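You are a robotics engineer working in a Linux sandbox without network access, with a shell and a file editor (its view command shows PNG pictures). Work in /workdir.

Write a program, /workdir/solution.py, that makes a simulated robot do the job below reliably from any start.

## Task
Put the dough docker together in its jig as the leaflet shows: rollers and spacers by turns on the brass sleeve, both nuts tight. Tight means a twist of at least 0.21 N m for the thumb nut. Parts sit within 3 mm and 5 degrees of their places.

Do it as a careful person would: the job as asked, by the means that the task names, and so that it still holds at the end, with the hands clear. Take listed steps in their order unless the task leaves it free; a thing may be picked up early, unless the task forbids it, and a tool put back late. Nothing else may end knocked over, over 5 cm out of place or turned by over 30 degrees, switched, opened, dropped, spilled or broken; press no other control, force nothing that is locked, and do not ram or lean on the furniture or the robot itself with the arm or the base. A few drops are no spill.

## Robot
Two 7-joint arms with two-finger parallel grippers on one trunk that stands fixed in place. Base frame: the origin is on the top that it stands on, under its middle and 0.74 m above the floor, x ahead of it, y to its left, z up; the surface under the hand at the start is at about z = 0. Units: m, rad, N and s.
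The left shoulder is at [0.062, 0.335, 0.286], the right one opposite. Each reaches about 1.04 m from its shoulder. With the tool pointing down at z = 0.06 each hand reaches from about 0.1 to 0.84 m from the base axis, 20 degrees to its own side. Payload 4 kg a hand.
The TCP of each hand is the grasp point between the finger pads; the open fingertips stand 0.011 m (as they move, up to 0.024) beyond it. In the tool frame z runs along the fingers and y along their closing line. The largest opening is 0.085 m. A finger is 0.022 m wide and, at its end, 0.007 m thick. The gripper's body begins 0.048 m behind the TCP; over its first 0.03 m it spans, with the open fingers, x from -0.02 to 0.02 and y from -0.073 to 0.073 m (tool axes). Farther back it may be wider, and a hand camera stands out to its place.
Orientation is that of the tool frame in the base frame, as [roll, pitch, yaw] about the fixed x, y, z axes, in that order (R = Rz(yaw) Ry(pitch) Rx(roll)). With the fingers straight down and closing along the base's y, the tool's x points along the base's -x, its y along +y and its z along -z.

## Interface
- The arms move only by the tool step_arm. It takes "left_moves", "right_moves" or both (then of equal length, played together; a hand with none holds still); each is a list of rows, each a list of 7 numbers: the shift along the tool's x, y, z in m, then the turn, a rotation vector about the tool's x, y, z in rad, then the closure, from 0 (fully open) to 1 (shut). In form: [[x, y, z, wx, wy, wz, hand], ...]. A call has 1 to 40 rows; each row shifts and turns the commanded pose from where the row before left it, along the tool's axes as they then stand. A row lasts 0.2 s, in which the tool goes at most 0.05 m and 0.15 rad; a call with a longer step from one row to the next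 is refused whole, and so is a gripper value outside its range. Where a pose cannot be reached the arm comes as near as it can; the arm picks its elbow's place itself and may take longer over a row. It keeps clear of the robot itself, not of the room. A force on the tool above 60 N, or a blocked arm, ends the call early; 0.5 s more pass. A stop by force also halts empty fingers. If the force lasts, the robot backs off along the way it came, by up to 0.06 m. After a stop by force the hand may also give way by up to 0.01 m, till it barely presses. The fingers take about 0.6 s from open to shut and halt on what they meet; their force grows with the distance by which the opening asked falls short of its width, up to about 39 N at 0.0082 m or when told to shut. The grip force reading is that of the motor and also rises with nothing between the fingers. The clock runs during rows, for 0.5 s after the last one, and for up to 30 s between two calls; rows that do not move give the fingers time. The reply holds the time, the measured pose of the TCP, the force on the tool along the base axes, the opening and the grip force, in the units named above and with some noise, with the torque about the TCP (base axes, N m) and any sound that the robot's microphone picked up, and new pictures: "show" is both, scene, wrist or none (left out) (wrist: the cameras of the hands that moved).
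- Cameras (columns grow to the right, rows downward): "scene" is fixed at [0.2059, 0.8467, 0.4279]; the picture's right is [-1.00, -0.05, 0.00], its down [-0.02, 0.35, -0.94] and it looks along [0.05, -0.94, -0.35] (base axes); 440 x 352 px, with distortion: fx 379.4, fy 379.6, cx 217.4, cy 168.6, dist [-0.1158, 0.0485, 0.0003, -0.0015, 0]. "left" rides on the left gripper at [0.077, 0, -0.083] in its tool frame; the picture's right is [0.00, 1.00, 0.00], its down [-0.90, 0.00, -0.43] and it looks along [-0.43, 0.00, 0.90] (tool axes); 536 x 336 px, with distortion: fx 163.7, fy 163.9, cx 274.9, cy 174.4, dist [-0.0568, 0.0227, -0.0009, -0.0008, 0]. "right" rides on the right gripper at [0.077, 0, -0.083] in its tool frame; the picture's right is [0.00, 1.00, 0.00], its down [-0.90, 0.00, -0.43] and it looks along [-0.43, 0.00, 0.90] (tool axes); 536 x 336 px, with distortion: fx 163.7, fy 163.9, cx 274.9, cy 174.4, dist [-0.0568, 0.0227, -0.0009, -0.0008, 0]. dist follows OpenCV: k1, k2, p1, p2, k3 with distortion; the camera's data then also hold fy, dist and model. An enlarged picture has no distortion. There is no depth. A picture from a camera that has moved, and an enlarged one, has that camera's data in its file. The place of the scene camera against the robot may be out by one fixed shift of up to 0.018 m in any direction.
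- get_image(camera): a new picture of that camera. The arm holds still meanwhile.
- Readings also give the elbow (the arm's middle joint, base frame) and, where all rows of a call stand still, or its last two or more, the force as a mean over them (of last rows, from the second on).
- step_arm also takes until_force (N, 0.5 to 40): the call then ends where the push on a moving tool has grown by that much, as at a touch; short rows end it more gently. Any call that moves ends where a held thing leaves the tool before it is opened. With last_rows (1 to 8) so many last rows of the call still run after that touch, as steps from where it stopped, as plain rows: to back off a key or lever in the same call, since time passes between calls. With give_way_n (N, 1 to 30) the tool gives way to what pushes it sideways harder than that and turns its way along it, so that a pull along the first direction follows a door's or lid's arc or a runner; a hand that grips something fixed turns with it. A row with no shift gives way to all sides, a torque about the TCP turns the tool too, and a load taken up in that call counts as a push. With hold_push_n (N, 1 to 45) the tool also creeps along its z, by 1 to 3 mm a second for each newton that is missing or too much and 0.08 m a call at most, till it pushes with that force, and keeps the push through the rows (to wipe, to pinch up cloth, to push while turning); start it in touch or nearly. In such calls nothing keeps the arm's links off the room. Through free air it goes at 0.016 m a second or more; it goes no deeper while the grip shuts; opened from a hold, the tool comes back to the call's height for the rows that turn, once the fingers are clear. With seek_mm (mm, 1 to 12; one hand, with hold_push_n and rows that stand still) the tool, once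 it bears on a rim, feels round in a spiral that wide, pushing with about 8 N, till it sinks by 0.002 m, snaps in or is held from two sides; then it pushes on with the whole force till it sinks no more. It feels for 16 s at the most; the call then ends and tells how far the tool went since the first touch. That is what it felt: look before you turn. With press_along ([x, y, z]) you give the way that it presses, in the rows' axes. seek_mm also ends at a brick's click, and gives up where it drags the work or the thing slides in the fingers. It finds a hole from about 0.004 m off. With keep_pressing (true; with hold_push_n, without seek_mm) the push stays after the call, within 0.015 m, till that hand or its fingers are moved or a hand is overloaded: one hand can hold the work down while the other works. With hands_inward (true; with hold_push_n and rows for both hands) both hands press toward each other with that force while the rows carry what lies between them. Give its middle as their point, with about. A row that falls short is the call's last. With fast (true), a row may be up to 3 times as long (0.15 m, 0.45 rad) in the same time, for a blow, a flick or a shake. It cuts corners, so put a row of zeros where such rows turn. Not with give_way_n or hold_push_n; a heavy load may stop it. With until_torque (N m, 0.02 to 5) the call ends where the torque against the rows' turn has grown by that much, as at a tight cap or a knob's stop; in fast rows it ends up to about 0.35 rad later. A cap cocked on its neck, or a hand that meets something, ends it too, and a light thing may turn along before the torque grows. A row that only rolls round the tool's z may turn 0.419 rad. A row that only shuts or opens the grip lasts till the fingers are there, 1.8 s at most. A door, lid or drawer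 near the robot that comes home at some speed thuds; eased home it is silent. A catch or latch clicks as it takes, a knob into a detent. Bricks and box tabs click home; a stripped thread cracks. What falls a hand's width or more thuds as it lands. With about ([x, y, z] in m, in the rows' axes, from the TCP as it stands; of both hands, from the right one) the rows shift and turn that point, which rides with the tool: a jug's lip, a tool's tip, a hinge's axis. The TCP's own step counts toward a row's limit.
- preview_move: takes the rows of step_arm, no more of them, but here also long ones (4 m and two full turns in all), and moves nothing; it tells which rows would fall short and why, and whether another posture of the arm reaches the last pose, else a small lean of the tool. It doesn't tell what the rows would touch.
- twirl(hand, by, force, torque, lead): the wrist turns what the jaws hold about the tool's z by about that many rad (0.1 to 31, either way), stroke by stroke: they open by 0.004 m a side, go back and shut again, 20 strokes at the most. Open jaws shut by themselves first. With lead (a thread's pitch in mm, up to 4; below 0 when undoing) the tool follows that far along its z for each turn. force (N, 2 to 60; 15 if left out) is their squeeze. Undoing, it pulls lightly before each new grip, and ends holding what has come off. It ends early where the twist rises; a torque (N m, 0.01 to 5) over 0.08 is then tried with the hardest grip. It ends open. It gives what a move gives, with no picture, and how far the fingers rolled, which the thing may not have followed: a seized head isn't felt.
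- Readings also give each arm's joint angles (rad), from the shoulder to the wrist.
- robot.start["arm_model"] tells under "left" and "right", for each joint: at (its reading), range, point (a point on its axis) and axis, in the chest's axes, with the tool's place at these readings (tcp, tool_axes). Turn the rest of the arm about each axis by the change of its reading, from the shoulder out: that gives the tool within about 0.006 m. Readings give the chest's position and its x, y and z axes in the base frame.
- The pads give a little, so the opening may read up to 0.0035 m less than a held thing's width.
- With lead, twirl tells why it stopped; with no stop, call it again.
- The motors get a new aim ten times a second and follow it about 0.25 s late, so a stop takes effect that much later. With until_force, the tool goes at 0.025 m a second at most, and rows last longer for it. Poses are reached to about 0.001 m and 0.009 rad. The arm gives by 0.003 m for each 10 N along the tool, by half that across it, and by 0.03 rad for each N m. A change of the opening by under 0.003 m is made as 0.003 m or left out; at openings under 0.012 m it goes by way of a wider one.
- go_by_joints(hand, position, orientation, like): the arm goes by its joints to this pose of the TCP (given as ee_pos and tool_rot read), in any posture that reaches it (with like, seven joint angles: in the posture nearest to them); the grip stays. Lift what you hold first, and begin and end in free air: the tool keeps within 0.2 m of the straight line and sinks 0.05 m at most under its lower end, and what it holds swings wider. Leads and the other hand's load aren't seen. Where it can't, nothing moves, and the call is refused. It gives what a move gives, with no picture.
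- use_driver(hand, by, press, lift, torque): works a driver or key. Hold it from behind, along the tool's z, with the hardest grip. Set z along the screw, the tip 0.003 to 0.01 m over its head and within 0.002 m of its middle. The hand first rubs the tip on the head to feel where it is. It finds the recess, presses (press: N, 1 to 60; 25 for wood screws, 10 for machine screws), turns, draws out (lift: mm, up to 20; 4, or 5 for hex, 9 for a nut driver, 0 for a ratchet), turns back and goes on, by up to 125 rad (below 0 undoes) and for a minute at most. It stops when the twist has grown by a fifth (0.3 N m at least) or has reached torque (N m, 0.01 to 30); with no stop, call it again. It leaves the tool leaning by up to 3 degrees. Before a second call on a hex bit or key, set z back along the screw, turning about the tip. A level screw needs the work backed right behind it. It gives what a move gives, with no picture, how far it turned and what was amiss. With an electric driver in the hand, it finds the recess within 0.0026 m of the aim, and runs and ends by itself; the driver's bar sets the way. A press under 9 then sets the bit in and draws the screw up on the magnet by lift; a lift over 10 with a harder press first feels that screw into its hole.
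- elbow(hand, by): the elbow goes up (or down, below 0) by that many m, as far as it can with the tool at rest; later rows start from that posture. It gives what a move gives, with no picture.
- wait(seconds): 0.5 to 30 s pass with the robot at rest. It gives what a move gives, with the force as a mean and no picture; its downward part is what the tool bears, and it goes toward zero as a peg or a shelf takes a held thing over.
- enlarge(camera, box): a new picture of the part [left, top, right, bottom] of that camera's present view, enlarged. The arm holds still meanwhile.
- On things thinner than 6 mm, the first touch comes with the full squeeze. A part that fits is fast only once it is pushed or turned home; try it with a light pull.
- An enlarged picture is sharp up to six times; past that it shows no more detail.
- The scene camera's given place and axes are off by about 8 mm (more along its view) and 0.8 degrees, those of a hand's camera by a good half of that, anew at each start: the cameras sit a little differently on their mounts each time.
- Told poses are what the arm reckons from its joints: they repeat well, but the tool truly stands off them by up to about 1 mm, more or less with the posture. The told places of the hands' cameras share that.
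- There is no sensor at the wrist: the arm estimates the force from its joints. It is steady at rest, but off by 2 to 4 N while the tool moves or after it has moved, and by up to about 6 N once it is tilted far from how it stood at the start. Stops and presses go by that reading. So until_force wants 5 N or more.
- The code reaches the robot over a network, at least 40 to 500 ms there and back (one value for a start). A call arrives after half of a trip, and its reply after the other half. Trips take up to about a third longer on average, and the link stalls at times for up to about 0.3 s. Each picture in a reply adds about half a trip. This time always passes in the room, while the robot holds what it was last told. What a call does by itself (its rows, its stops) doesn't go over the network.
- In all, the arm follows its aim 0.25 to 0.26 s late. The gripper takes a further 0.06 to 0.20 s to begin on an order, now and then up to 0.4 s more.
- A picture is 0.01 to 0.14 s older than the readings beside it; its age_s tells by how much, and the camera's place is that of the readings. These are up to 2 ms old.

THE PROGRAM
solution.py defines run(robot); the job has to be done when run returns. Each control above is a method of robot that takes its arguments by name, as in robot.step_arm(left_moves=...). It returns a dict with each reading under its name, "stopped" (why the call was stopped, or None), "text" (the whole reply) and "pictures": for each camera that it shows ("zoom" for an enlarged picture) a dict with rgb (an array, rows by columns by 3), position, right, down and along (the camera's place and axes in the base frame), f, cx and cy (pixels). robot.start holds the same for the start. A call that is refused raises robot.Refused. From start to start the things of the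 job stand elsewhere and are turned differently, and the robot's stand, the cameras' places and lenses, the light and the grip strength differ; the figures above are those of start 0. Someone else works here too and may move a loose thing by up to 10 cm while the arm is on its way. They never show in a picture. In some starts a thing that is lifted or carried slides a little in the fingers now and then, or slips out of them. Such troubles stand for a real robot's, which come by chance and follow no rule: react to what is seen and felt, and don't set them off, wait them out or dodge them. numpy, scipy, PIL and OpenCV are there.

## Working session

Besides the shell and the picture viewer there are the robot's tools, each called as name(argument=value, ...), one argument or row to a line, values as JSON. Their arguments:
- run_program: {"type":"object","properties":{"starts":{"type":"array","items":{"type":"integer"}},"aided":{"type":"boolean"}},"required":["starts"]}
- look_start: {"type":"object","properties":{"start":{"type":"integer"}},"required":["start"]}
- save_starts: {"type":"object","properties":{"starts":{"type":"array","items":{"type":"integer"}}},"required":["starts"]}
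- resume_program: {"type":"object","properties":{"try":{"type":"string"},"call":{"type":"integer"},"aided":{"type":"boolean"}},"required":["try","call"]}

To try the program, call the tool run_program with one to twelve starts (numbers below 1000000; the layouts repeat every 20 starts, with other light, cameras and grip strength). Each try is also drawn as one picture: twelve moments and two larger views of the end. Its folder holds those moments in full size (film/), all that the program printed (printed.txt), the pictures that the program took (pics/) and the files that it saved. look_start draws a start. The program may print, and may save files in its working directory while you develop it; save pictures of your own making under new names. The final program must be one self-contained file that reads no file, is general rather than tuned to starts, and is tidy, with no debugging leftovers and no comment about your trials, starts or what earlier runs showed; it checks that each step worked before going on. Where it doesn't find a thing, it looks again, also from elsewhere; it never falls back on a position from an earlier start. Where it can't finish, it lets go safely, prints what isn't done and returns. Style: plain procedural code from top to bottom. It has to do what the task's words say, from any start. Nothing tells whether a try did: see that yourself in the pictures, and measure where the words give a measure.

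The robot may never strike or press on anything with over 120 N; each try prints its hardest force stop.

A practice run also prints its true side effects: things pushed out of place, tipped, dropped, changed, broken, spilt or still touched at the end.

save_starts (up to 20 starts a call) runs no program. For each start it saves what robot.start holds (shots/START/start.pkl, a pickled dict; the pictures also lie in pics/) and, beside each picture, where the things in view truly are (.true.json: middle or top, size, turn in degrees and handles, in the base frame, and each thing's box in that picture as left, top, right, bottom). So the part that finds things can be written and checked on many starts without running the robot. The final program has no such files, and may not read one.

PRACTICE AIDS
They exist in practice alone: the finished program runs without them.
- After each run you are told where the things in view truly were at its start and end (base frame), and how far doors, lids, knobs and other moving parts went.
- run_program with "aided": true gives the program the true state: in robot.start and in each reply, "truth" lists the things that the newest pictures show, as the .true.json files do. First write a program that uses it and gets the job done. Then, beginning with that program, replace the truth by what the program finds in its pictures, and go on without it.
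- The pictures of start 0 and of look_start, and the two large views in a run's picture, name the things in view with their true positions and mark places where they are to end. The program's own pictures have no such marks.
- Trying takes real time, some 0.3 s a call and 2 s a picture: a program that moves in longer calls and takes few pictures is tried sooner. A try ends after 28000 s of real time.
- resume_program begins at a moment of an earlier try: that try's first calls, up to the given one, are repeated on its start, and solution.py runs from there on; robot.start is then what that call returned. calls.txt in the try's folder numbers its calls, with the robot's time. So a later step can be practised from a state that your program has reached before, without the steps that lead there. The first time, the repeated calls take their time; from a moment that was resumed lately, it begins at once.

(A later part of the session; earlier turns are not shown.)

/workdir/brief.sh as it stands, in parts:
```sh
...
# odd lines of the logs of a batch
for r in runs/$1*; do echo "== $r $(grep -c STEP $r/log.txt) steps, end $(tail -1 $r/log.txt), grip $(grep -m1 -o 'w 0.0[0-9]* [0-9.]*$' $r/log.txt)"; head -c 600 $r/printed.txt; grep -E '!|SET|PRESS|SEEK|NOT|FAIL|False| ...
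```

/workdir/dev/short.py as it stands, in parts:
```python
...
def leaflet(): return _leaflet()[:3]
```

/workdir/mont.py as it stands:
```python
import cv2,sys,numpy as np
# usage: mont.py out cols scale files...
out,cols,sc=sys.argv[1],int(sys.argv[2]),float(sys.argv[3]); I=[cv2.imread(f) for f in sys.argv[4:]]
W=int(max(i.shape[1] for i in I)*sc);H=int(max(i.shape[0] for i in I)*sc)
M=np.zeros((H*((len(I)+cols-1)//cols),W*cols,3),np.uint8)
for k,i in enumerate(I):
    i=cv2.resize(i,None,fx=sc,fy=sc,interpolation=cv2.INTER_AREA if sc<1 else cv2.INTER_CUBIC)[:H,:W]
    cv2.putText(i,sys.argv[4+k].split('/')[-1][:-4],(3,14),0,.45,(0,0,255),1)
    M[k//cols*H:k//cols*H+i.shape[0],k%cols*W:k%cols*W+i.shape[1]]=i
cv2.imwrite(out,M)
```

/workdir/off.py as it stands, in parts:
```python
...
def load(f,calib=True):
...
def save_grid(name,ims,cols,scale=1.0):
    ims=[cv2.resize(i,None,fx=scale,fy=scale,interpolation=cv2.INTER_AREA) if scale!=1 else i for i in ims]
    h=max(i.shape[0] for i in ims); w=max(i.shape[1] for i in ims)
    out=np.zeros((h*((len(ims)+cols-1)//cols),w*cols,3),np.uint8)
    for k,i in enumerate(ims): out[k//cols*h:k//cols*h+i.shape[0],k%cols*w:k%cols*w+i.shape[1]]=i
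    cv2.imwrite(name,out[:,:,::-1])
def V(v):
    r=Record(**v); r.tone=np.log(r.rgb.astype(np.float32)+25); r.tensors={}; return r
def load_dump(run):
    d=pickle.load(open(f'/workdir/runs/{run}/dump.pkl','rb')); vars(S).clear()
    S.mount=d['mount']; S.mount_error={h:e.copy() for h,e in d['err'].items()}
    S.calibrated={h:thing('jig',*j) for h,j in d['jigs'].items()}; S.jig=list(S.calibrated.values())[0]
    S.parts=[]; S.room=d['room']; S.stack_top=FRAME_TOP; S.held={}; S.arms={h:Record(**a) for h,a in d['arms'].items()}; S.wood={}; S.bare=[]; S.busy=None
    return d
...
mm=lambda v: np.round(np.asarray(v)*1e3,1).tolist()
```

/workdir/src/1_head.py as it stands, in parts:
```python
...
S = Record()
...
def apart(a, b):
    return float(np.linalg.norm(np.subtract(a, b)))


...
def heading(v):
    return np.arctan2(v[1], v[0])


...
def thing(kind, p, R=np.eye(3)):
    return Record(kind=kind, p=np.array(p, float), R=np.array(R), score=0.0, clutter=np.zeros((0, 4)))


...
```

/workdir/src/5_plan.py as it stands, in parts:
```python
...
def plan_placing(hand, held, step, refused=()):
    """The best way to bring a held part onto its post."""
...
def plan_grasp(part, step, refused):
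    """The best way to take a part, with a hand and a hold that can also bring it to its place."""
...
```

```bash
cd /workdir; f(){ awk -v a=$2 -v b=$3 '$1>=a && $1<=b' runs/022_start$1/log.txt | sed 's/the twist at the wrist rose to the torque asked for/ROSE/; s/the commanded pose is now the measured one//' | cut -c1-${4:-170}; echo; }; f 64 540 683; f 67 552 552; grep -c "move short" runs/022_start67/log.txt; grep -v "move short" runs/022_start67/log.txt | awk '$1>=552 && $1<=900' | cut -c1-150 | head; grep "move short" runs/022_start67/log.txt | tail -2; f 65 640 765; f 73 1075 1160
```

```text
544   in hand [0.2, -0.1, 0.4] [0.0, 0.1, -0.0] stay/slid 0.7 0.7 w 0.0272
544   post [-0.1, 0.1] [0.79]
549     down to 86.2 off [-0.1, 0.3] skew [2.0, -0.5, 0.1]
554   on post spacer -2.2 0.64
554 STEP 9 roller at 553.7
578 examine right roller True [-61.8, -75.9, 5.0] moved [-4.1, -1.8, -4.9] tilt 0 0.87 clutter 74
586 examine right roller True [-61.6, -75.8, 5.0] moved [0.2, 0.1, -0.0] tilt 0 0.88 clutter 60
594 examine right roller True [-61.7, -75.7, 5.0] moved [-0.2, 0.0, 0.0] tilt 0 0.88 clutter 54
608   grasp True lean 6 cost 4.06 w 0.0549 25.6
610   NOT LOWERED  [-62.1, -77.1, 330.7]
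616    ! step_arm None ['heard: thud'] [-61.9, -77.0, 330.6] 
617   SET DOWN
645   noted new [('nut', [599.6, 329.9, 19.9], 0.73)] gone []
683   noted new [('roller', [-47.7, -333.5, 6.7], 0.78)] gone []
683   plan roller [-47.7, -333.5, 6.7] None refused 0
683   TAKE FAILED roller

552    ! move short [110.3, -207.8, 191.8] [111.3, -207.9, 330.0] [1.36, 0.65, -0.21, 1.32, 0.14, 1.18, 1.87]

303
858   noted new [('spacer', [19.0, -190.5, 6.2], 0.93)] gone []
880 examine left spacer True [19.4, -190.9, 5.0] moved [0.4, -0.4, -1.2] tilt 0 0.91 clutter 0
890   grasp True lean 10 cost 0.65 w 0.0281 42.8
895    ! go_by_joints stopped (left hand): the held thing left the tool; the commanded pose is now the measured one ['heard: thud'] [227.6, -137.2, 33
895   NOT LOWERED LOST [227.6, -137.2, 331.2]
838    ! move short [111.0, -207.6, 321.3] [110.4, -207.9, 330.0] [1.01, 0.81, -1.2, 1.01, 0.75, 1.72, 1.52]
898    ! move short [220.3, -139.4, 375.3] [227.6, -137.2, 376.2] [1.11, 0.39, -0.04, 1.17, -0.15, 1.52, 1.16]
646 examine right grip True [142.3, -417.9, 14.3] moved [-0.3, 0.8, 0.1] tilt 87 0.73 clutter 172
662   grasp True lean 37 cost 2.8 w 0.0281 33.6
674    ! go_by_joints None ['the right upper arm leant on something, up to 4 N'] [303.6, -99.8, 370.0] 
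677   in hand [2.3, -0.5, 0.3] [0.1, 8.8, -0.2] stay/slid 0.67 0.83 w 0.0281
677   post [0.6, 0.3] [0.75]
686     down to 16.5 off [-0.3, 0.3] skew [-0.5, -0.0, -1.0]
698   on post grip -0.6 0.66
698 STEP 11 plate at 697.6
714 examine right plate True [325.9, -309.2, 20.5] moved [1.1, 0.8, -2.0] tilt 0 0.9 clutter 661
725   grasp True lean 0 cost 0.67 w 0.032 33.7
733   in hand [-0.3, -0.1, 0.5] [-0.0, -0.2, -0.1] stay/slid 0.83 0.82 w 0.032
733   post [0.1, -0.3] [0.14, 0.77]
740     down to 111.7 off [0.4, 0.1] skew [-0.3, 0.0, -0.6]
744   on post plate 4.5 0.55
756   PRESSED
757   on post plate -0.8 0.55
757 STEP 12 nut at 757.4

1091 examine right nut True [310.1, -400.4, 17.0] moved [-0.2, -0.1, 1.3] tilt 0 0.83 clutter 782
1101   grasp True lean 0 cost 0.88 w 0.0282 26.0
1104   NOT LOWERED  [309.5, -400.6, 330.0]
1114   in hand [-0.1, -0.0, -0.0] [0.0, -0.3, 0.0] stay/slid 0.62 0.62 w 0.0282
1120   SET DOWN
1134   noted new [('nut', [250.6, 99.6, 10.5], 0.75)] gone []
1144 examine right nut True [250.5, 100.1, 9.0] moved [0.1, 0.8, -4.3] tilt 0 0.79 clutter 0
1153   grasp True lean 0 cost 0.17 w 0.0301 26.0
1160   in hand [0.9, -0.1, -0.8] [-0.0, 0.1, 0.0] stay/slid 0.63 0.63 w 0.0301
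1160   post [-1.2, 0.7] [0.65]
```

```bash
cd /workdir; awk '$2>1099 && $2<1113' runs/022_start73/calls.txt | tr '\n' ';'; echo; awk '$2>606 && $2<620' runs/022_start64/calls.txt | tr '\n' ';'; echo;  awk '$2>552 && $2<580' runs/022_start64/calls.txt | tr '\n' ';'; echo; awk '$2>660 && $2<678' runs/022_start65/calls.txt | tr '\n' ';'; ls runs/022_start65/film; python3 mont.py a.png 2 1.0 shots/4/pics/*scene.png shots/15/pics/*scene.png shots/5/pics/*scene.png shots/14/pics/*scene.png
```

```text
585 1099.4 s step_arm;586 1100.8 s step_arm;587 1103.8 s step_arm;588 1111.2 s go_by_joints;589 1111.3 s preview_move;
380 606.1 s step_arm;381 607.6 s step_arm;382 610.5 s step_arm;383 615.5 s step_arm;384 617.0 s step_arm;
348 552.4 s step_arm;349 552.6 s preview_move;350 553.7 s step_arm;351 553.9 s enlarge;352 556.0 s step_arm;353 562.2 s go_by_joints;354 571.2 s go_by_joints;355 572.9 s step_arm;356 573.1 s enlarge;357 573.8 s preview_move;358 576.7 s step_arm;359 576.9 s enlarge;360 578.3 s step_arm;361 578.5 s enlarge;
389 660.5 s step_arm;390 662.2 s step_arm;391 665.5 s step_arm;392 674.5 s go_by_joints;393 674.8 s preview_move;394 676.8 s step_arm;395 677.2 s enlarge;396 677.9 s enlarge;00_0s.png
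01_43s.png
02_90s.png
03_135s.png
04_197s.png
05_272s.png
06_424s.png
07_588s.png
08_766s.png
09_915s.png
10_1080s.png
11_1310s.png
```

View /workdir/a.png

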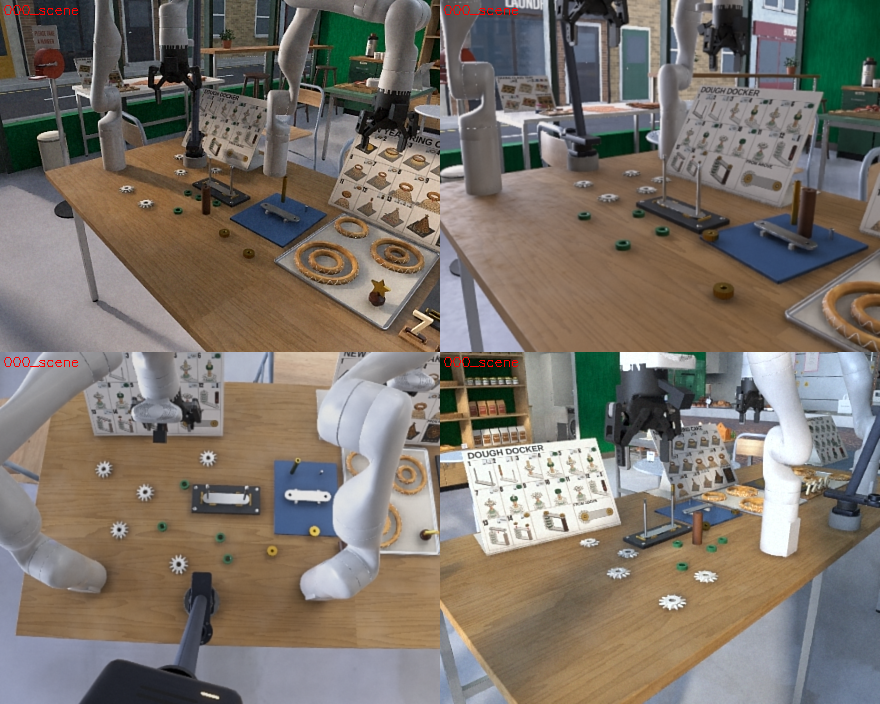

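```bash
cd /workdir; cat >> off.py <<'E'
def load_state(run,k):
    st=pickle.load(open(f'/workdir/runs/{run}/state_{k:02d}.pkl','rb')); vars(S).clear(); vars(S).update(st)
def showway(w):
    if w is None: print('  None'); return
    print('  ',w.hand,'cost',round(w.cost,2),'top',mm(w.top[0]),'lean',round(np.degrees(np.arccos(min(1,-w.top[1][2,2])))),'yaw',round(np.degrees(heading(w.top[1][:,0]))),'q',np.round(w.angles[0],2).tolist())
E
cat > t1.py <<'E'
from off import *
for run,k,p in (('022_start73',13,[.3101,-.4004,.017]),('022_start64',9,[-.0617,-.0757,.005]),('022_start65',10,None)):
    load_state(run,k); step=leaflet()[k]
    part=min([q for q in S.parts if q.kind==step.kind],key=lambda q:apart(q.p,p) if p else 0)
    if p: part.p=np.array(p)
    print(run,step.kind,mm(part.p),'jigs',{h:mm(j.p) for h,j in S.calibrated.items()},S.jig is S.calibrated['right'])
    w=plan_grasp(part,step,[]); showway(w)
    S.now[w.hand+'_joint angles']=w.angles[0]
    for dz in (0,.0005,-.0005,.001,-.001):
        h=thing(part.kind,w.held.p+dz*Z,w.held.R); showway(plan_placing(w.hand,h,step))
E
python3 t1.py
```

```text
022_start73 nut [310.1, -400.4, 17.0] jigs {'right': [360.2, -111.7, 0.2], 'left': [359.7, -110.5, 0.1]} True
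   right cost 1.05 top [310.1, -400.4, 330.0] lean 0 yaw -180 q [-1.51, -0.25, -0.97, 1.89, -0.21, 1.4, -2.54]
   right cost 0.62 top [360.2, -133.7, 330.0] lean 0 yaw -90 q [0.58, 0.12, -0.0, 1.65, 0.0, 1.37, -2.15]
   right cost 0.62 top [360.2, -133.7, 330.0] lean 0 yaw -90 q [0.58, 0.12, -0.0, 1.65, 0.0, 1.37, -2.15]
   right cost 0.62 top [360.2, -133.7, 330.0] lean 0 yaw -90 q [0.58, 0.12, -0.0, 1.65, 0.0, 1.37, -2.15]
   right cost 0.62 top [360.2, -133.7, 330.0] lean 0 yaw -90 q [0.58, 0.12, -0.0, 1.65, 0.0, 1.37, -2.15]
   right cost 0.62 top [360.2, -133.7, 330.0] lean 0 yaw -90 q [0.58, 0.12, -0.0, 1.65, 0.0, 1.37, -2.15]
022_start64 roller [-61.7, -75.7, 5.0] jigs {'left': [248.5, 120.8, 0.0], 'right': [248.2, 120.3, 0.0]} False
   right cost 4.67 top [-61.9, -76.8, 330.0] lean 6 yaw -102 q [-2.6, -0.46, 1.04, 1.9, 0.49, 1.47, 1.76]
   right cost 1.03 top [253.3, 81.9, 330.0] lean 6 yaw 180 q [1.2, 0.32, -0.0, 1.4, 0.1, 1.38, 1.92]
   right cost 1.03 top [253.3, 81.9, 330.0] lean 6 yaw 180 q [1.2, 0.32, -0.0, 1.4, 0.1, 1.38, 1.92]
   right cost 1.03 top [253.4, 81.9, 330.0] lean 6 yaw 180 q [1.2, 0.32, -0.0, 1.4, 0.1, 1.38, 1.92]
   right cost 1.03 top [253.2, 81.9, 330.0] lean 6 yaw 180 q [1.2, 0.32, -0.0, 1.4, 0.1, 1.38, 1.92]
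   right cost 1.03 top [253.4, 81.9, 330.0] lean 6 yaw 180 q [1.2, 0.32, -0.0, 1.4, 0.1, 1.38, 1.92]
022_start65 grip [142.4, -417.5, 13.8] jigs {'right': [309.7, -60.2, 0.0], 'left': [309.3, -59.7, 0.0]} True
   right cost 1.66 top [177.3, -413.7, 330.0] lean 40 yaw -174 q [0.91, 0.27, 1.34, 1.93, 0.12, 1.74, -2.54]
   right cost 0.66 top [294.6, -108.9, 370.0] lean 50 yaw -23 q [0.28, 0.43, -0.0, 1.47, -0.54, 1.94, -0.69]
   right cost 0.66 top [295.0, -109.1, 370.0] lean 50 yaw -23 q [0.28, 0.43, -0.0, 1.47, -0.54, 1.94, -0.69]
   right cost 0.66 top [294.3, -108.8, 370.0] lean 50 yaw -23 q [0.28, 0.43, -0.0, 1.47, -0.54, 1.94, -0.69]
   right cost 0.66 top [295.4, -109.2, 370.0] lean 50 yaw -23 q [0.28, 0.43, -0.0, 1.47, -0.54, 1.94, -0.69]
   right cost 0.66 top [293.9, -108.6, 370.0] lean 50 yaw -23 q [0.28, 0.42, -0.0, 1.47, -0.54, 1.94, -0.69]
```

```bash
cd /workdir; f(){ awk -v a=$2 -v b=$3 '$1>=a && $1<=b' runs/022_start$1/log.txt | cut -c1-${4:-120}; echo; }; f 74 860 915; f 77 750 790; ls runs/022_start74/o_08[89]*; cat > t1.py <<'E'
from off import *
ims=[]
d=load_dump('022_start61')
ex=[e for e in d['examine'] if e[1]=='nut']
for i in (1,2,6): ims.append(V(ex[i][0][0]).rgb[68:268,168:368])
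hs=[h for h in d['hand'] if h[1]=='nut']
for i in (0,1): ims.append(V(hs[i][0]).rgb[30:290,138:398])
d=load_dump('022_start74')
hs=[h for h in d['hand'] if h[1]=='nut']
for i in (0,1,2): ims.append(V(hs[i][0]).rgb[30:290,138:398])
save_grid('a.png',[cv2.resize(i,(280,280),interpolation=cv2.INTER_CUBIC) for i in ims],4)
E
python3 t1.py
```

```text
860   grasp True lean 12 cost 3.17 w 0.0283 41.6
868   in hand [-2.0, -0.3, 0.3] [-0.0, -0.0, -0.0] stay/slid 0.57 0.59 w 0.0279
868   post [0.2, 0.2] [0.79]
873     down to 125.5 off [-0.2, 0.3] skew [-0.7, 1.6, 0.2]
876   in hand [-0.7, -0.0, 1.0] [-0.0, -0.0, -0.0] stay/slid 0.59 0.58 w 0.0279
876   post [0.1, 0.1] [0.79]
881     down to 124.1 off [-0.4, -0.4] skew [-0.6, 1.6, 0.2]
899    ! step_arm None ['the left tool went since the first touch: [-0.0008, 0.0077, -0.0057]'] [361.6, 547.1, 151.2] 
899   SEEK from [362.3, 539.1, 156.7] to [361.6, 547.1, 151.2]
900     down to 118.4 off [2.1, -0.7] skew [-0.6, 1.6, 0.2]
911   on post nut 8.4 0.74

756   in hand [-0.4, -0.0, 1.7] [-0.0, -0.0, -0.0] stay/slid 0.63 0.61 w 0.0281
756   post [0.3, -0.6] [0.68]
760     down to 123.6 off [-0.2, -0.6] skew [1.1, -1.2, 0.2]
763   in hand [0.4, -0.0, -0.4] [-0.0, -0.0, -0.0] stay/slid 0.6 0.58 w 0.0276
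763   post [0.2, -0.2] [0.65]
767     down to 123.6 off [-0.2, -0.6] skew [1.1, -1.4, 0.2]
776    ! step_arm stopped in row 2 (left hand): it sank and bears again, or is held from two sides; the commanded pose i
776   SEEK from [265.8, 50.8, 154.6] to [263.5, 49.5, 148.8]
777     down to 117.8 off [0.3, -0.1] skew [1.1, -1.4, 0.2]
786   on post nut 7.4 0.69
ls: cannot access 'runs/022_start74/o_08[89]*': No such file or directory
```

View /workdir/a.png

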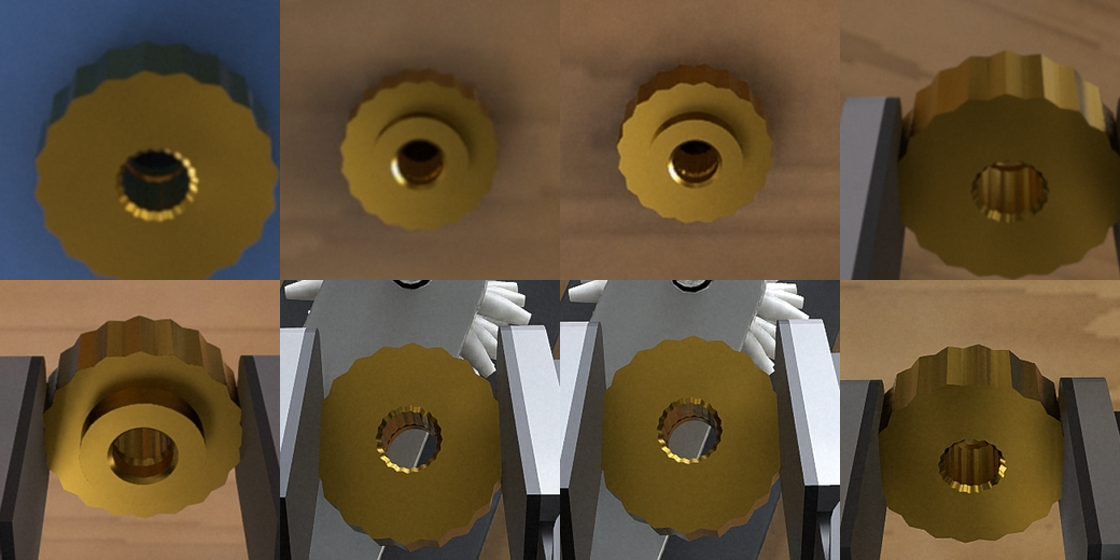

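```bash
cd /workdir
ls runs/022_start75/pics | grep png | tr '\n' ' '; python3 mont.py a.png 3 0.7 $(ls runs/022_start75/pics/*zoom.png | head -9)
```

```text
000_left.png 000_right.png 000_scene.png 004_zoom.png 005_zoom.png 007_zoom.png 009_zoom.png 013_zoom.png 014_zoom.png 015_zoom.png 018_zoom.png 019_zoom.png 020_zoom.png 023_zoom.png 024_zoom.png 025_zoom.png 030_zoom.png 034_zoom.png 035_zoom.png 
```

View /workdir/a.png

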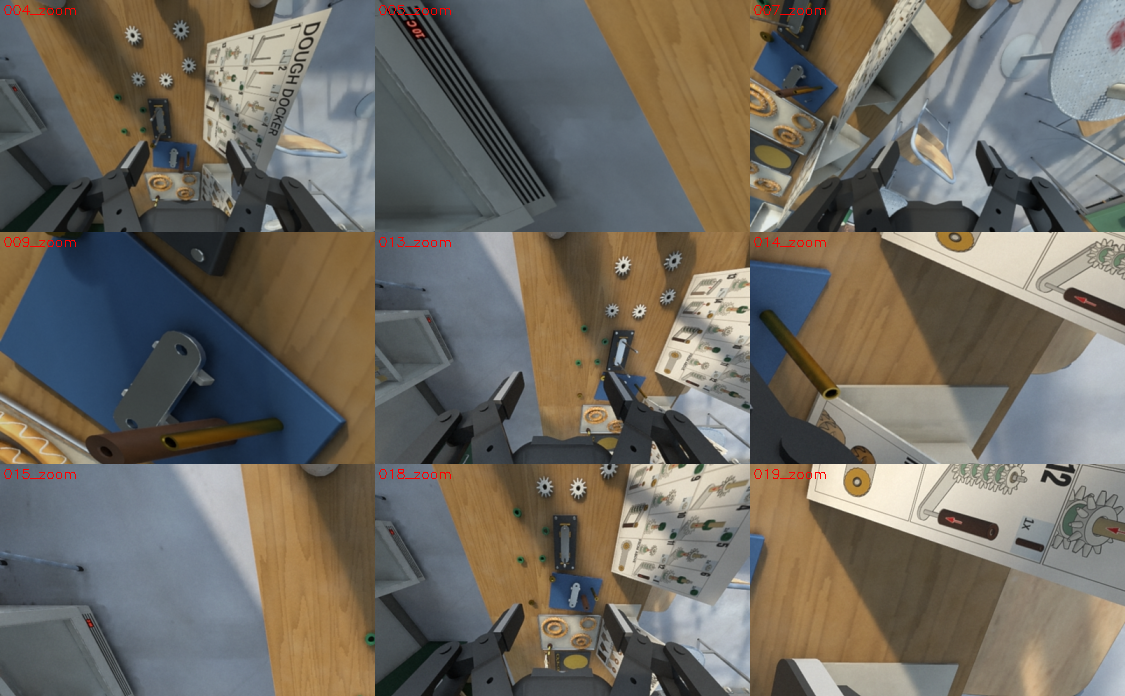

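```bash
cd /workdir && wc -l src/*.py dev/*.py && cat build.sh
```

```text
  115 src/1_head.py
  193 src/2_arm.py
  235 src/3_see.py
  150 src/4_find.py
  201 src/5_plan.py
  218 src/6_look.py
  240 src/7_job.py
   29 dev/collect.py
   19 dev/exp.py
   74 dev/log.py
    2 dev/short.py
 1476 total
#!/bin/bash
cd /workdir; python3 - "$@" <<'P'
import glob,sys
t='\n\n\n'.join(open(f).read().strip('\n') for f in sorted(glob.glob('src/*.py'))+sys.argv[1:])+'\n'
open('solution.py','w').write(t); compile(t,'solution.py','exec'); print(t.count('\n'),'lines')
P
```

```bash
cd /workdir && cat src/1_head.py src/2_*.py
```

```text
"""Puts the dough docker together in its jig, in the order of the leaflet.

The hand cameras find the jig, the parts and what stands in the way, and are calibrated on the jig.
Each part is looked at before it is taken, measured in the fingers, threaded on under a force limit
and looked at again in its place. Lengths are in metres, angles in radians; a pose is (place, axes).
"""
from itertools import combinations, product
from types import SimpleNamespace as Record

import cv2
import numpy as np
from scipy.spatial import cKDTree
from scipy.spatial.transform import Rotation

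X, Y, Z = np.eye(3)
DOWN = np.diag([-1.0, 1.0, -1.0])
HANDS = ("right", "left")

# The robot.
UPPER_ARM, FOREARM, WRIST_TO_TCP = 0.4208, 0.3143, 0.3095
WIDEST, HALF_PAD = 0.0853, 0.011
CAMERA_SEAT = np.array([0.0767, 0.0, -0.0832])
TRAVEL_HEIGHT, PARK_HEIGHT, HOVER = 0.33, 0.42, 0.06

# The frame in its jig. The jig's x runs from the wooden grip's post to the rollers' post.
POST_X, POST_RADIUS = 0.055, 0.004
BOARD_TOP, FRAME_TOP, SLEEVE_TOP, PLATE_TOP, POST_TOP = 0.008, 0.017, 0.109, 0.114, 0.126

# The nuts need 0.21 N m; more is asked of the wrist, whose reading of the twist is rough.
THREAD_PITCH_MM, SNUG, TIGHT = 1.25, 0.33, 0.42

# The parts, each about its own z: radius, half its height, radius of the bore, width between the pads,
# how far below its top the fingertips go, and the least and most area of its patch in a picture.
SHAPES = {
    "sleeve": Record(radius=0.007, half=0.046, bore=0.0045, width=0.014, depth=0.030, patch=(1.2e-4, 4e-3)),
    "roller": Record(radius=0.0171, half=0.005, bore=0.0075, width=0.054, depth=0.0085, patch=(7e-4, 4e-3)),
    "spacer": Record(radius=0.0139, half=0.005, bore=0.0075, width=0.028, depth=0.008, patch=(1.8e-4, 1.4e-3)),
    "grip": Record(radius=0.0139, half=0.046, bore=0.0045, width=0.028, depth=0.030, patch=(4e-4, 7e-3)),
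    "plate": Record(radius=0.016, half=0.0025, bore=0.0045, width=0.032, depth=0.008, patch=(2.5e-3, 9e-3)),
    "nut": Record(radius=0.0145, half=0.005, bore=0.0042, width=0.030, depth=0.0095, patch=(2e-4, 1.6e-3)),
}
TUBES = ("sleeve", "grip")
PIN_STEP, PIN_REACH = np.pi / 6, 0.028
CHAMFER, COLLAR, PLATE_REST = 0.001, 0.004, 0.018

# What the program knows at any moment; begin() fills it.
S = Record()


class Stuck(Exception):
    """The job cannot go on."""


# ---------------------------------------------------------------- geometry

def unit(v):
    return v / np.linalg.norm(v, axis=-1, keepdims=True)


def apart(a, b):
    return float(np.linalg.norm(np.subtract(a, b)))


def rot(vector):
    return cv2.Rodrigues(np.asarray(vector, float))[0]


def turn_between(R0, R1):
    """The rotation vector from R0 to R1, in the axes of R0."""
    return Rotation.from_matrix(R0.T @ R1).as_rotvec()


def swing(a, b):
    """The least rotation that lays direction a on direction b."""
    across = np.cross(a, b)
    return rot(across / (np.linalg.norm(across) + 1e-12) * np.arctan2(np.linalg.norm(across), a @ b))


def heading(v):
    return np.arctan2(v[1], v[0])


def bearing(angle):
    return np.array([np.cos(angle), np.sin(angle), 0.0])


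def wrapped(angle, period=2 * np.pi):
    return (angle + period / 2) % period - period / 2


def at_height(p, z):
    return np.array([p[0], p[1], z])


def grid(step, *reaches):
    """Shifts a step apart that go either way along each of these vectors, as far as it is long."""
    counts = [round(np.linalg.norm(reach) / step) for reach in reaches]
    return np.array(list(product(*[np.linspace(-1, 1, 2 * count + 1) for count in counts]))) @ np.array(reaches)


def thing(kind, p, R=np.eye(3)):
    return Record(kind=kind, p=np.array(p, float), R=np.array(R), score=0.0, clutter=np.zeros((0, 4)))


def upright(part):
    return abs(part.R[2, 2]) > 0.9


def underside(kind):
    """How far a part reaches below its middle; the nut has a collar under its knurled head."""
    return SHAPES[kind].half + (COLLAR if kind == "nut" else 0.0)


def on_jig(x, z):
    return at_height(S.jig.p + x * S.jig.R[:, 0], z)
# ---------------------------------------------------------------- the arms

def call(control, **arguments):
    reply = getattr(S.robot, control)(**arguments)
    S.now.update(reply)
    return reply


def tool(hand):
    return np.array(S.now[hand + "_ee_pos"]), Rotation.from_euler("xyz", S.now[hand + "_tool_rot"]).as_matrix()


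def joints(hand):
    return np.array(S.now[hand + "_joint angles"])


def opening(hand):
    return S.now[hand + "_gripper_width"]


def fingertip(width):
    """How far the fingertips stand beyond the TCP; they swing on a link."""
    return np.sqrt(0.05715 ** 2 - (width / 2 - 0.0049) ** 2) - 0.032


def read_arm(hand):
    """The shoulder's place, the joints' senses and the tool's axes with all joints at zero."""
    model = S.robot.start["arm_model"][hand]
    R, senses = np.eye(3), []
    for angle, axis in zip(model["at"], np.array(model["axis"])):
        senses.append(np.sign((R @ axis).sum()))
        R = R @ rot(-angle * axis)
    shoulder = at_height(model["point"][0], model["point"][1][2]) + S.robot.start["chest position"]
    return Record(shoulder=shoulder, senses=np.array(senses), axes=R @ np.array(model["tool_axes"]).T,
                  limits=np.array(model["range"]), roll=np.sign(np.dot(model["axis"][6], model["tool_axes"][2])))


def zyz(R):
    return np.array([np.arctan2(R[1, 2], R[0, 2]), np.arccos(np.clip(R[2, 2], -1, 1)), np.arctan2(R[2, 1], -R[2, 0])])


def posture(hand, pose, swivel=0.0):
    """Joint angles, elbow and wrist for a pose, with the elbow up; None if the arm cannot take it."""
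    arm, (p, R) = S.arms[hand], pose
    wrist = p - WRIST_TO_TCP * R[:, 2]
    span = apart(wrist, arm.shoulder)
    if not 0.255 < span < 0.724:
        return None
    out = (wrist - arm.shoulder) / span
    hinge = rot(swivel * out) @ unit(np.array([-out[1], out[0], 0.0]))
    lift = np.arccos((UPPER_ARM ** 2 + span ** 2 - FOREARM ** 2) / (2 * UPPER_ARM * span))
    bend = np.arccos((span ** 2 - UPPER_ARM ** 2 - FOREARM ** 2) / (2 * UPPER_ARM * FOREARM))
    along = rot(-lift * hinge) @ out
    upper = np.c_[np.cross(hinge, along), hinge, along]
    angles = np.r_[zyz(upper), bend, zyz((upper @ rot(bend * Y)).T @ R @ arm.axes.T)]
    for first in (0, 4):
        if abs(angles[first + 2 if first == 0 else first]) > 2.0:
            angles[first:first + 3] = wrapped(angles[first:first + 3] * [1, -1, 1] + [np.pi, 0, np.pi])
    angles *= arm.senses
    room = np.minimum(angles - arm.limits[:, 0], arm.limits[:, 1] - angles)
    if room[[0, 1, 2, 4, 6]].min() < 0.15 or room[5] < 0.06 or abs(angles[5]) < 0.2:
        return None
    return Record(angles=angles, elbow=arm.shoulder + UPPER_ARM * along, wrist=wrist, span=span)


def rows_along(hand, poses, step):
    """The rows of step_arm that lead from the commanded pose through these poses."""
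    (p, R), rows = S.aim[hand], []
    closure = float(np.clip(1 - S.asked[hand] / WIDEST, 0, 1))
    for p1, R1 in poses:
        turn = turn_between(R, R1)
        count = int(np.ceil(max(apart(p, p1) / step, np.linalg.norm(turn) / 0.1, 1)))
        for k in range(count):
            rows.append([*((R @ rot(turn * k / count)).T @ (p1 - p) / count), *(turn / count), closure])
        p, R = p1, R1
    return np.array(rows).tolist()


def move(hand, poses, step=0.03, **options):
    """Moves on straight lines through the poses and comes to rest; tells whether the tool got there."""
    rows = rows_along(hand, poses + poses[-1:], step)
    for first in range(0, len(rows), 40):
        stopped = call("step_arm", **{hand + "_moves": rows[first:first + 40]}, **options)["stopped"]
        if stopped:
            break
    p, R = tool(hand)
    arrived = not stopped and apart(p, poses[-1][0]) < 0.003 and np.linalg.norm(turn_between(R, poses[-1][1])) < 0.03
    S.aim[hand] = (poses[-1][0] + 0.2 * (p - poses[-1][0]), poses[-1][1]) if arrived else (p, R)
    return arrived


def shifted(hand, by):
    return S.aim[hand][0] + by, S.aim[hand][1]


def would_arrive(hand, poses):
    return "fall short" not in S.robot.preview_move(**{hand + "_moves": rows_along(hand, poses, 0.1)})["text"]


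def set_fingers(hand, width):
    S.asked[hand] = width
    call("step_arm", **{hand + "_moves": rows_along(hand, [S.aim[hand]] * 3, 1.0)})


def swing_to(hand, pose, angles):
    """Goes by the joints from one high pose to another; tells whether the tool got there."""
    try:
        call("go_by_joints", hand=hand, position=pose[0].tolist(), like=angles.tolist(),
             orientation=Rotation.from_matrix(pose[1]).as_euler("xyz").tolist())
    except S.robot.Refused:
        return False
    arrived = not S.now["stopped"] and apart(tool(hand)[0], pose[0]) < 0.003
    S.aim[hand] = pose if arrived else tool(hand)
    return arrived


def overhead(hand, pose, height):
    """The pose at this height above the given one, drawn in as far as the arm's reach needs."""
    p, R = at_height(pose[0], max(height, pose[0][2])), pose[1]
    out = p - WRIST_TO_TCP * R[:, 2] - S.arms[hand].shoulder
    level = np.hypot(out[0], out[1])
    return p - at_height(out, 0) * max(0.0, 1 - np.sqrt(0.70 ** 2 - out[2] ** 2) / level), R


def travel_height(hand):
    return TRAVEL_HEIGHT + (0.04 if hand in S.held and S.held[hand].kind in TUBES else 0.0)


def rise(hand):
    """Lifts the hand, straight up at first, to the height at which it travels; tells whether it is up there."""
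    height = travel_height(hand)
    for attempt in range(4):
        if tool(hand)[0][2] > height - 0.015:
            break
        p, R = S.aim[hand]
        if attempt:
            unwind = -0.15 * joints(hand)[6] * S.arms[hand].roll
            move(hand, [(p, R @ rot(unwind * Z))])
        low = overhead(hand, S.aim[hand], min(p[2] + HOVER, height))
        move(hand, [low, overhead(hand, low, height)])
    return tool(hand)[0][2] > height - 0.015


def park(hand):
    """Puts the hand high up beside its own shoulder, out of the other one's way."""
    side = np.sign(S.arms[hand].shoulder[1])
    place = at_height(S.arms[hand].shoulder + 0.36 * bearing(1.15 * side), PARK_HEIGHT)
    if apart(tool(hand)[0], place) > 0.02 and rise(hand):
        poses = [(place, rot(yaw * Z) @ DOWN) for yaw in np.arange(0, 2 * np.pi, 0.3)]
        options = [(pose, bent.angles) for pose in poses for bent in [posture(hand, pose)] if bent]
        for pose, angles in sorted(options, key=lambda option: apart(option[1], joints(hand)))[::4]:
            if swing_to(hand, pose, angles):
                return


def close_by(way):
    """Whether the tool is low and near enough to go straight to the first pose of a planned way."""
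    off = S.aim[way.hand][0] - way.poses[0][0]
    return np.hypot(off[0], off[1]) < 0.045 and -0.045 < off[2] < 0.07 and apart(way.angles[1], joints(way.hand)) < 0.9


def go_high(way):
    """Goes to the top of a planned way; tells whether the tool got there."""
    park(HANDS[1 - HANDS.index(way.hand)])
    S.busy, S.jig = way.hand, S.calibrated.get(way.hand, S.jig)
    if not rise(way.hand):
        return False
    there = apart(S.aim[way.hand][0], way.top[0]) < 0.02 and apart(way.angles[0], joints(way.hand)) < 0.15
    return there or swing_to(way.hand, way.top, way.angles[0])


def go_low(way):
    """Goes on to the first low pose of a planned way, if the arm can follow all of the way."""
    lead = [] if close_by(way) else [overhead(way.hand, way.poses[0], way.poses[0][0][2] + HOVER)]
    return would_arrive(way.hand, lead + way.poses) and move(way.hand, lead + way.poses[:1])


def go(plan):
    """Goes to the first low pose of the best open way that plan gives; returns that way, or None."""
    refused = []
    while len(refused) < 6:
        way = plan(refused)
        if way is None or (close_by(way) and way.hand == S.busy or go_high(way)) and go_low(way):
            return way
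        if lost(way.hand):
            break
        refused.append(way)
    return None


def lost(hand):
    """Whether what the hand should hold has left its fingers."""
    return hand in S.held and abs(opening(hand) - SHAPES[S.held[hand].kind].width + 0.001) > 0.0055
```

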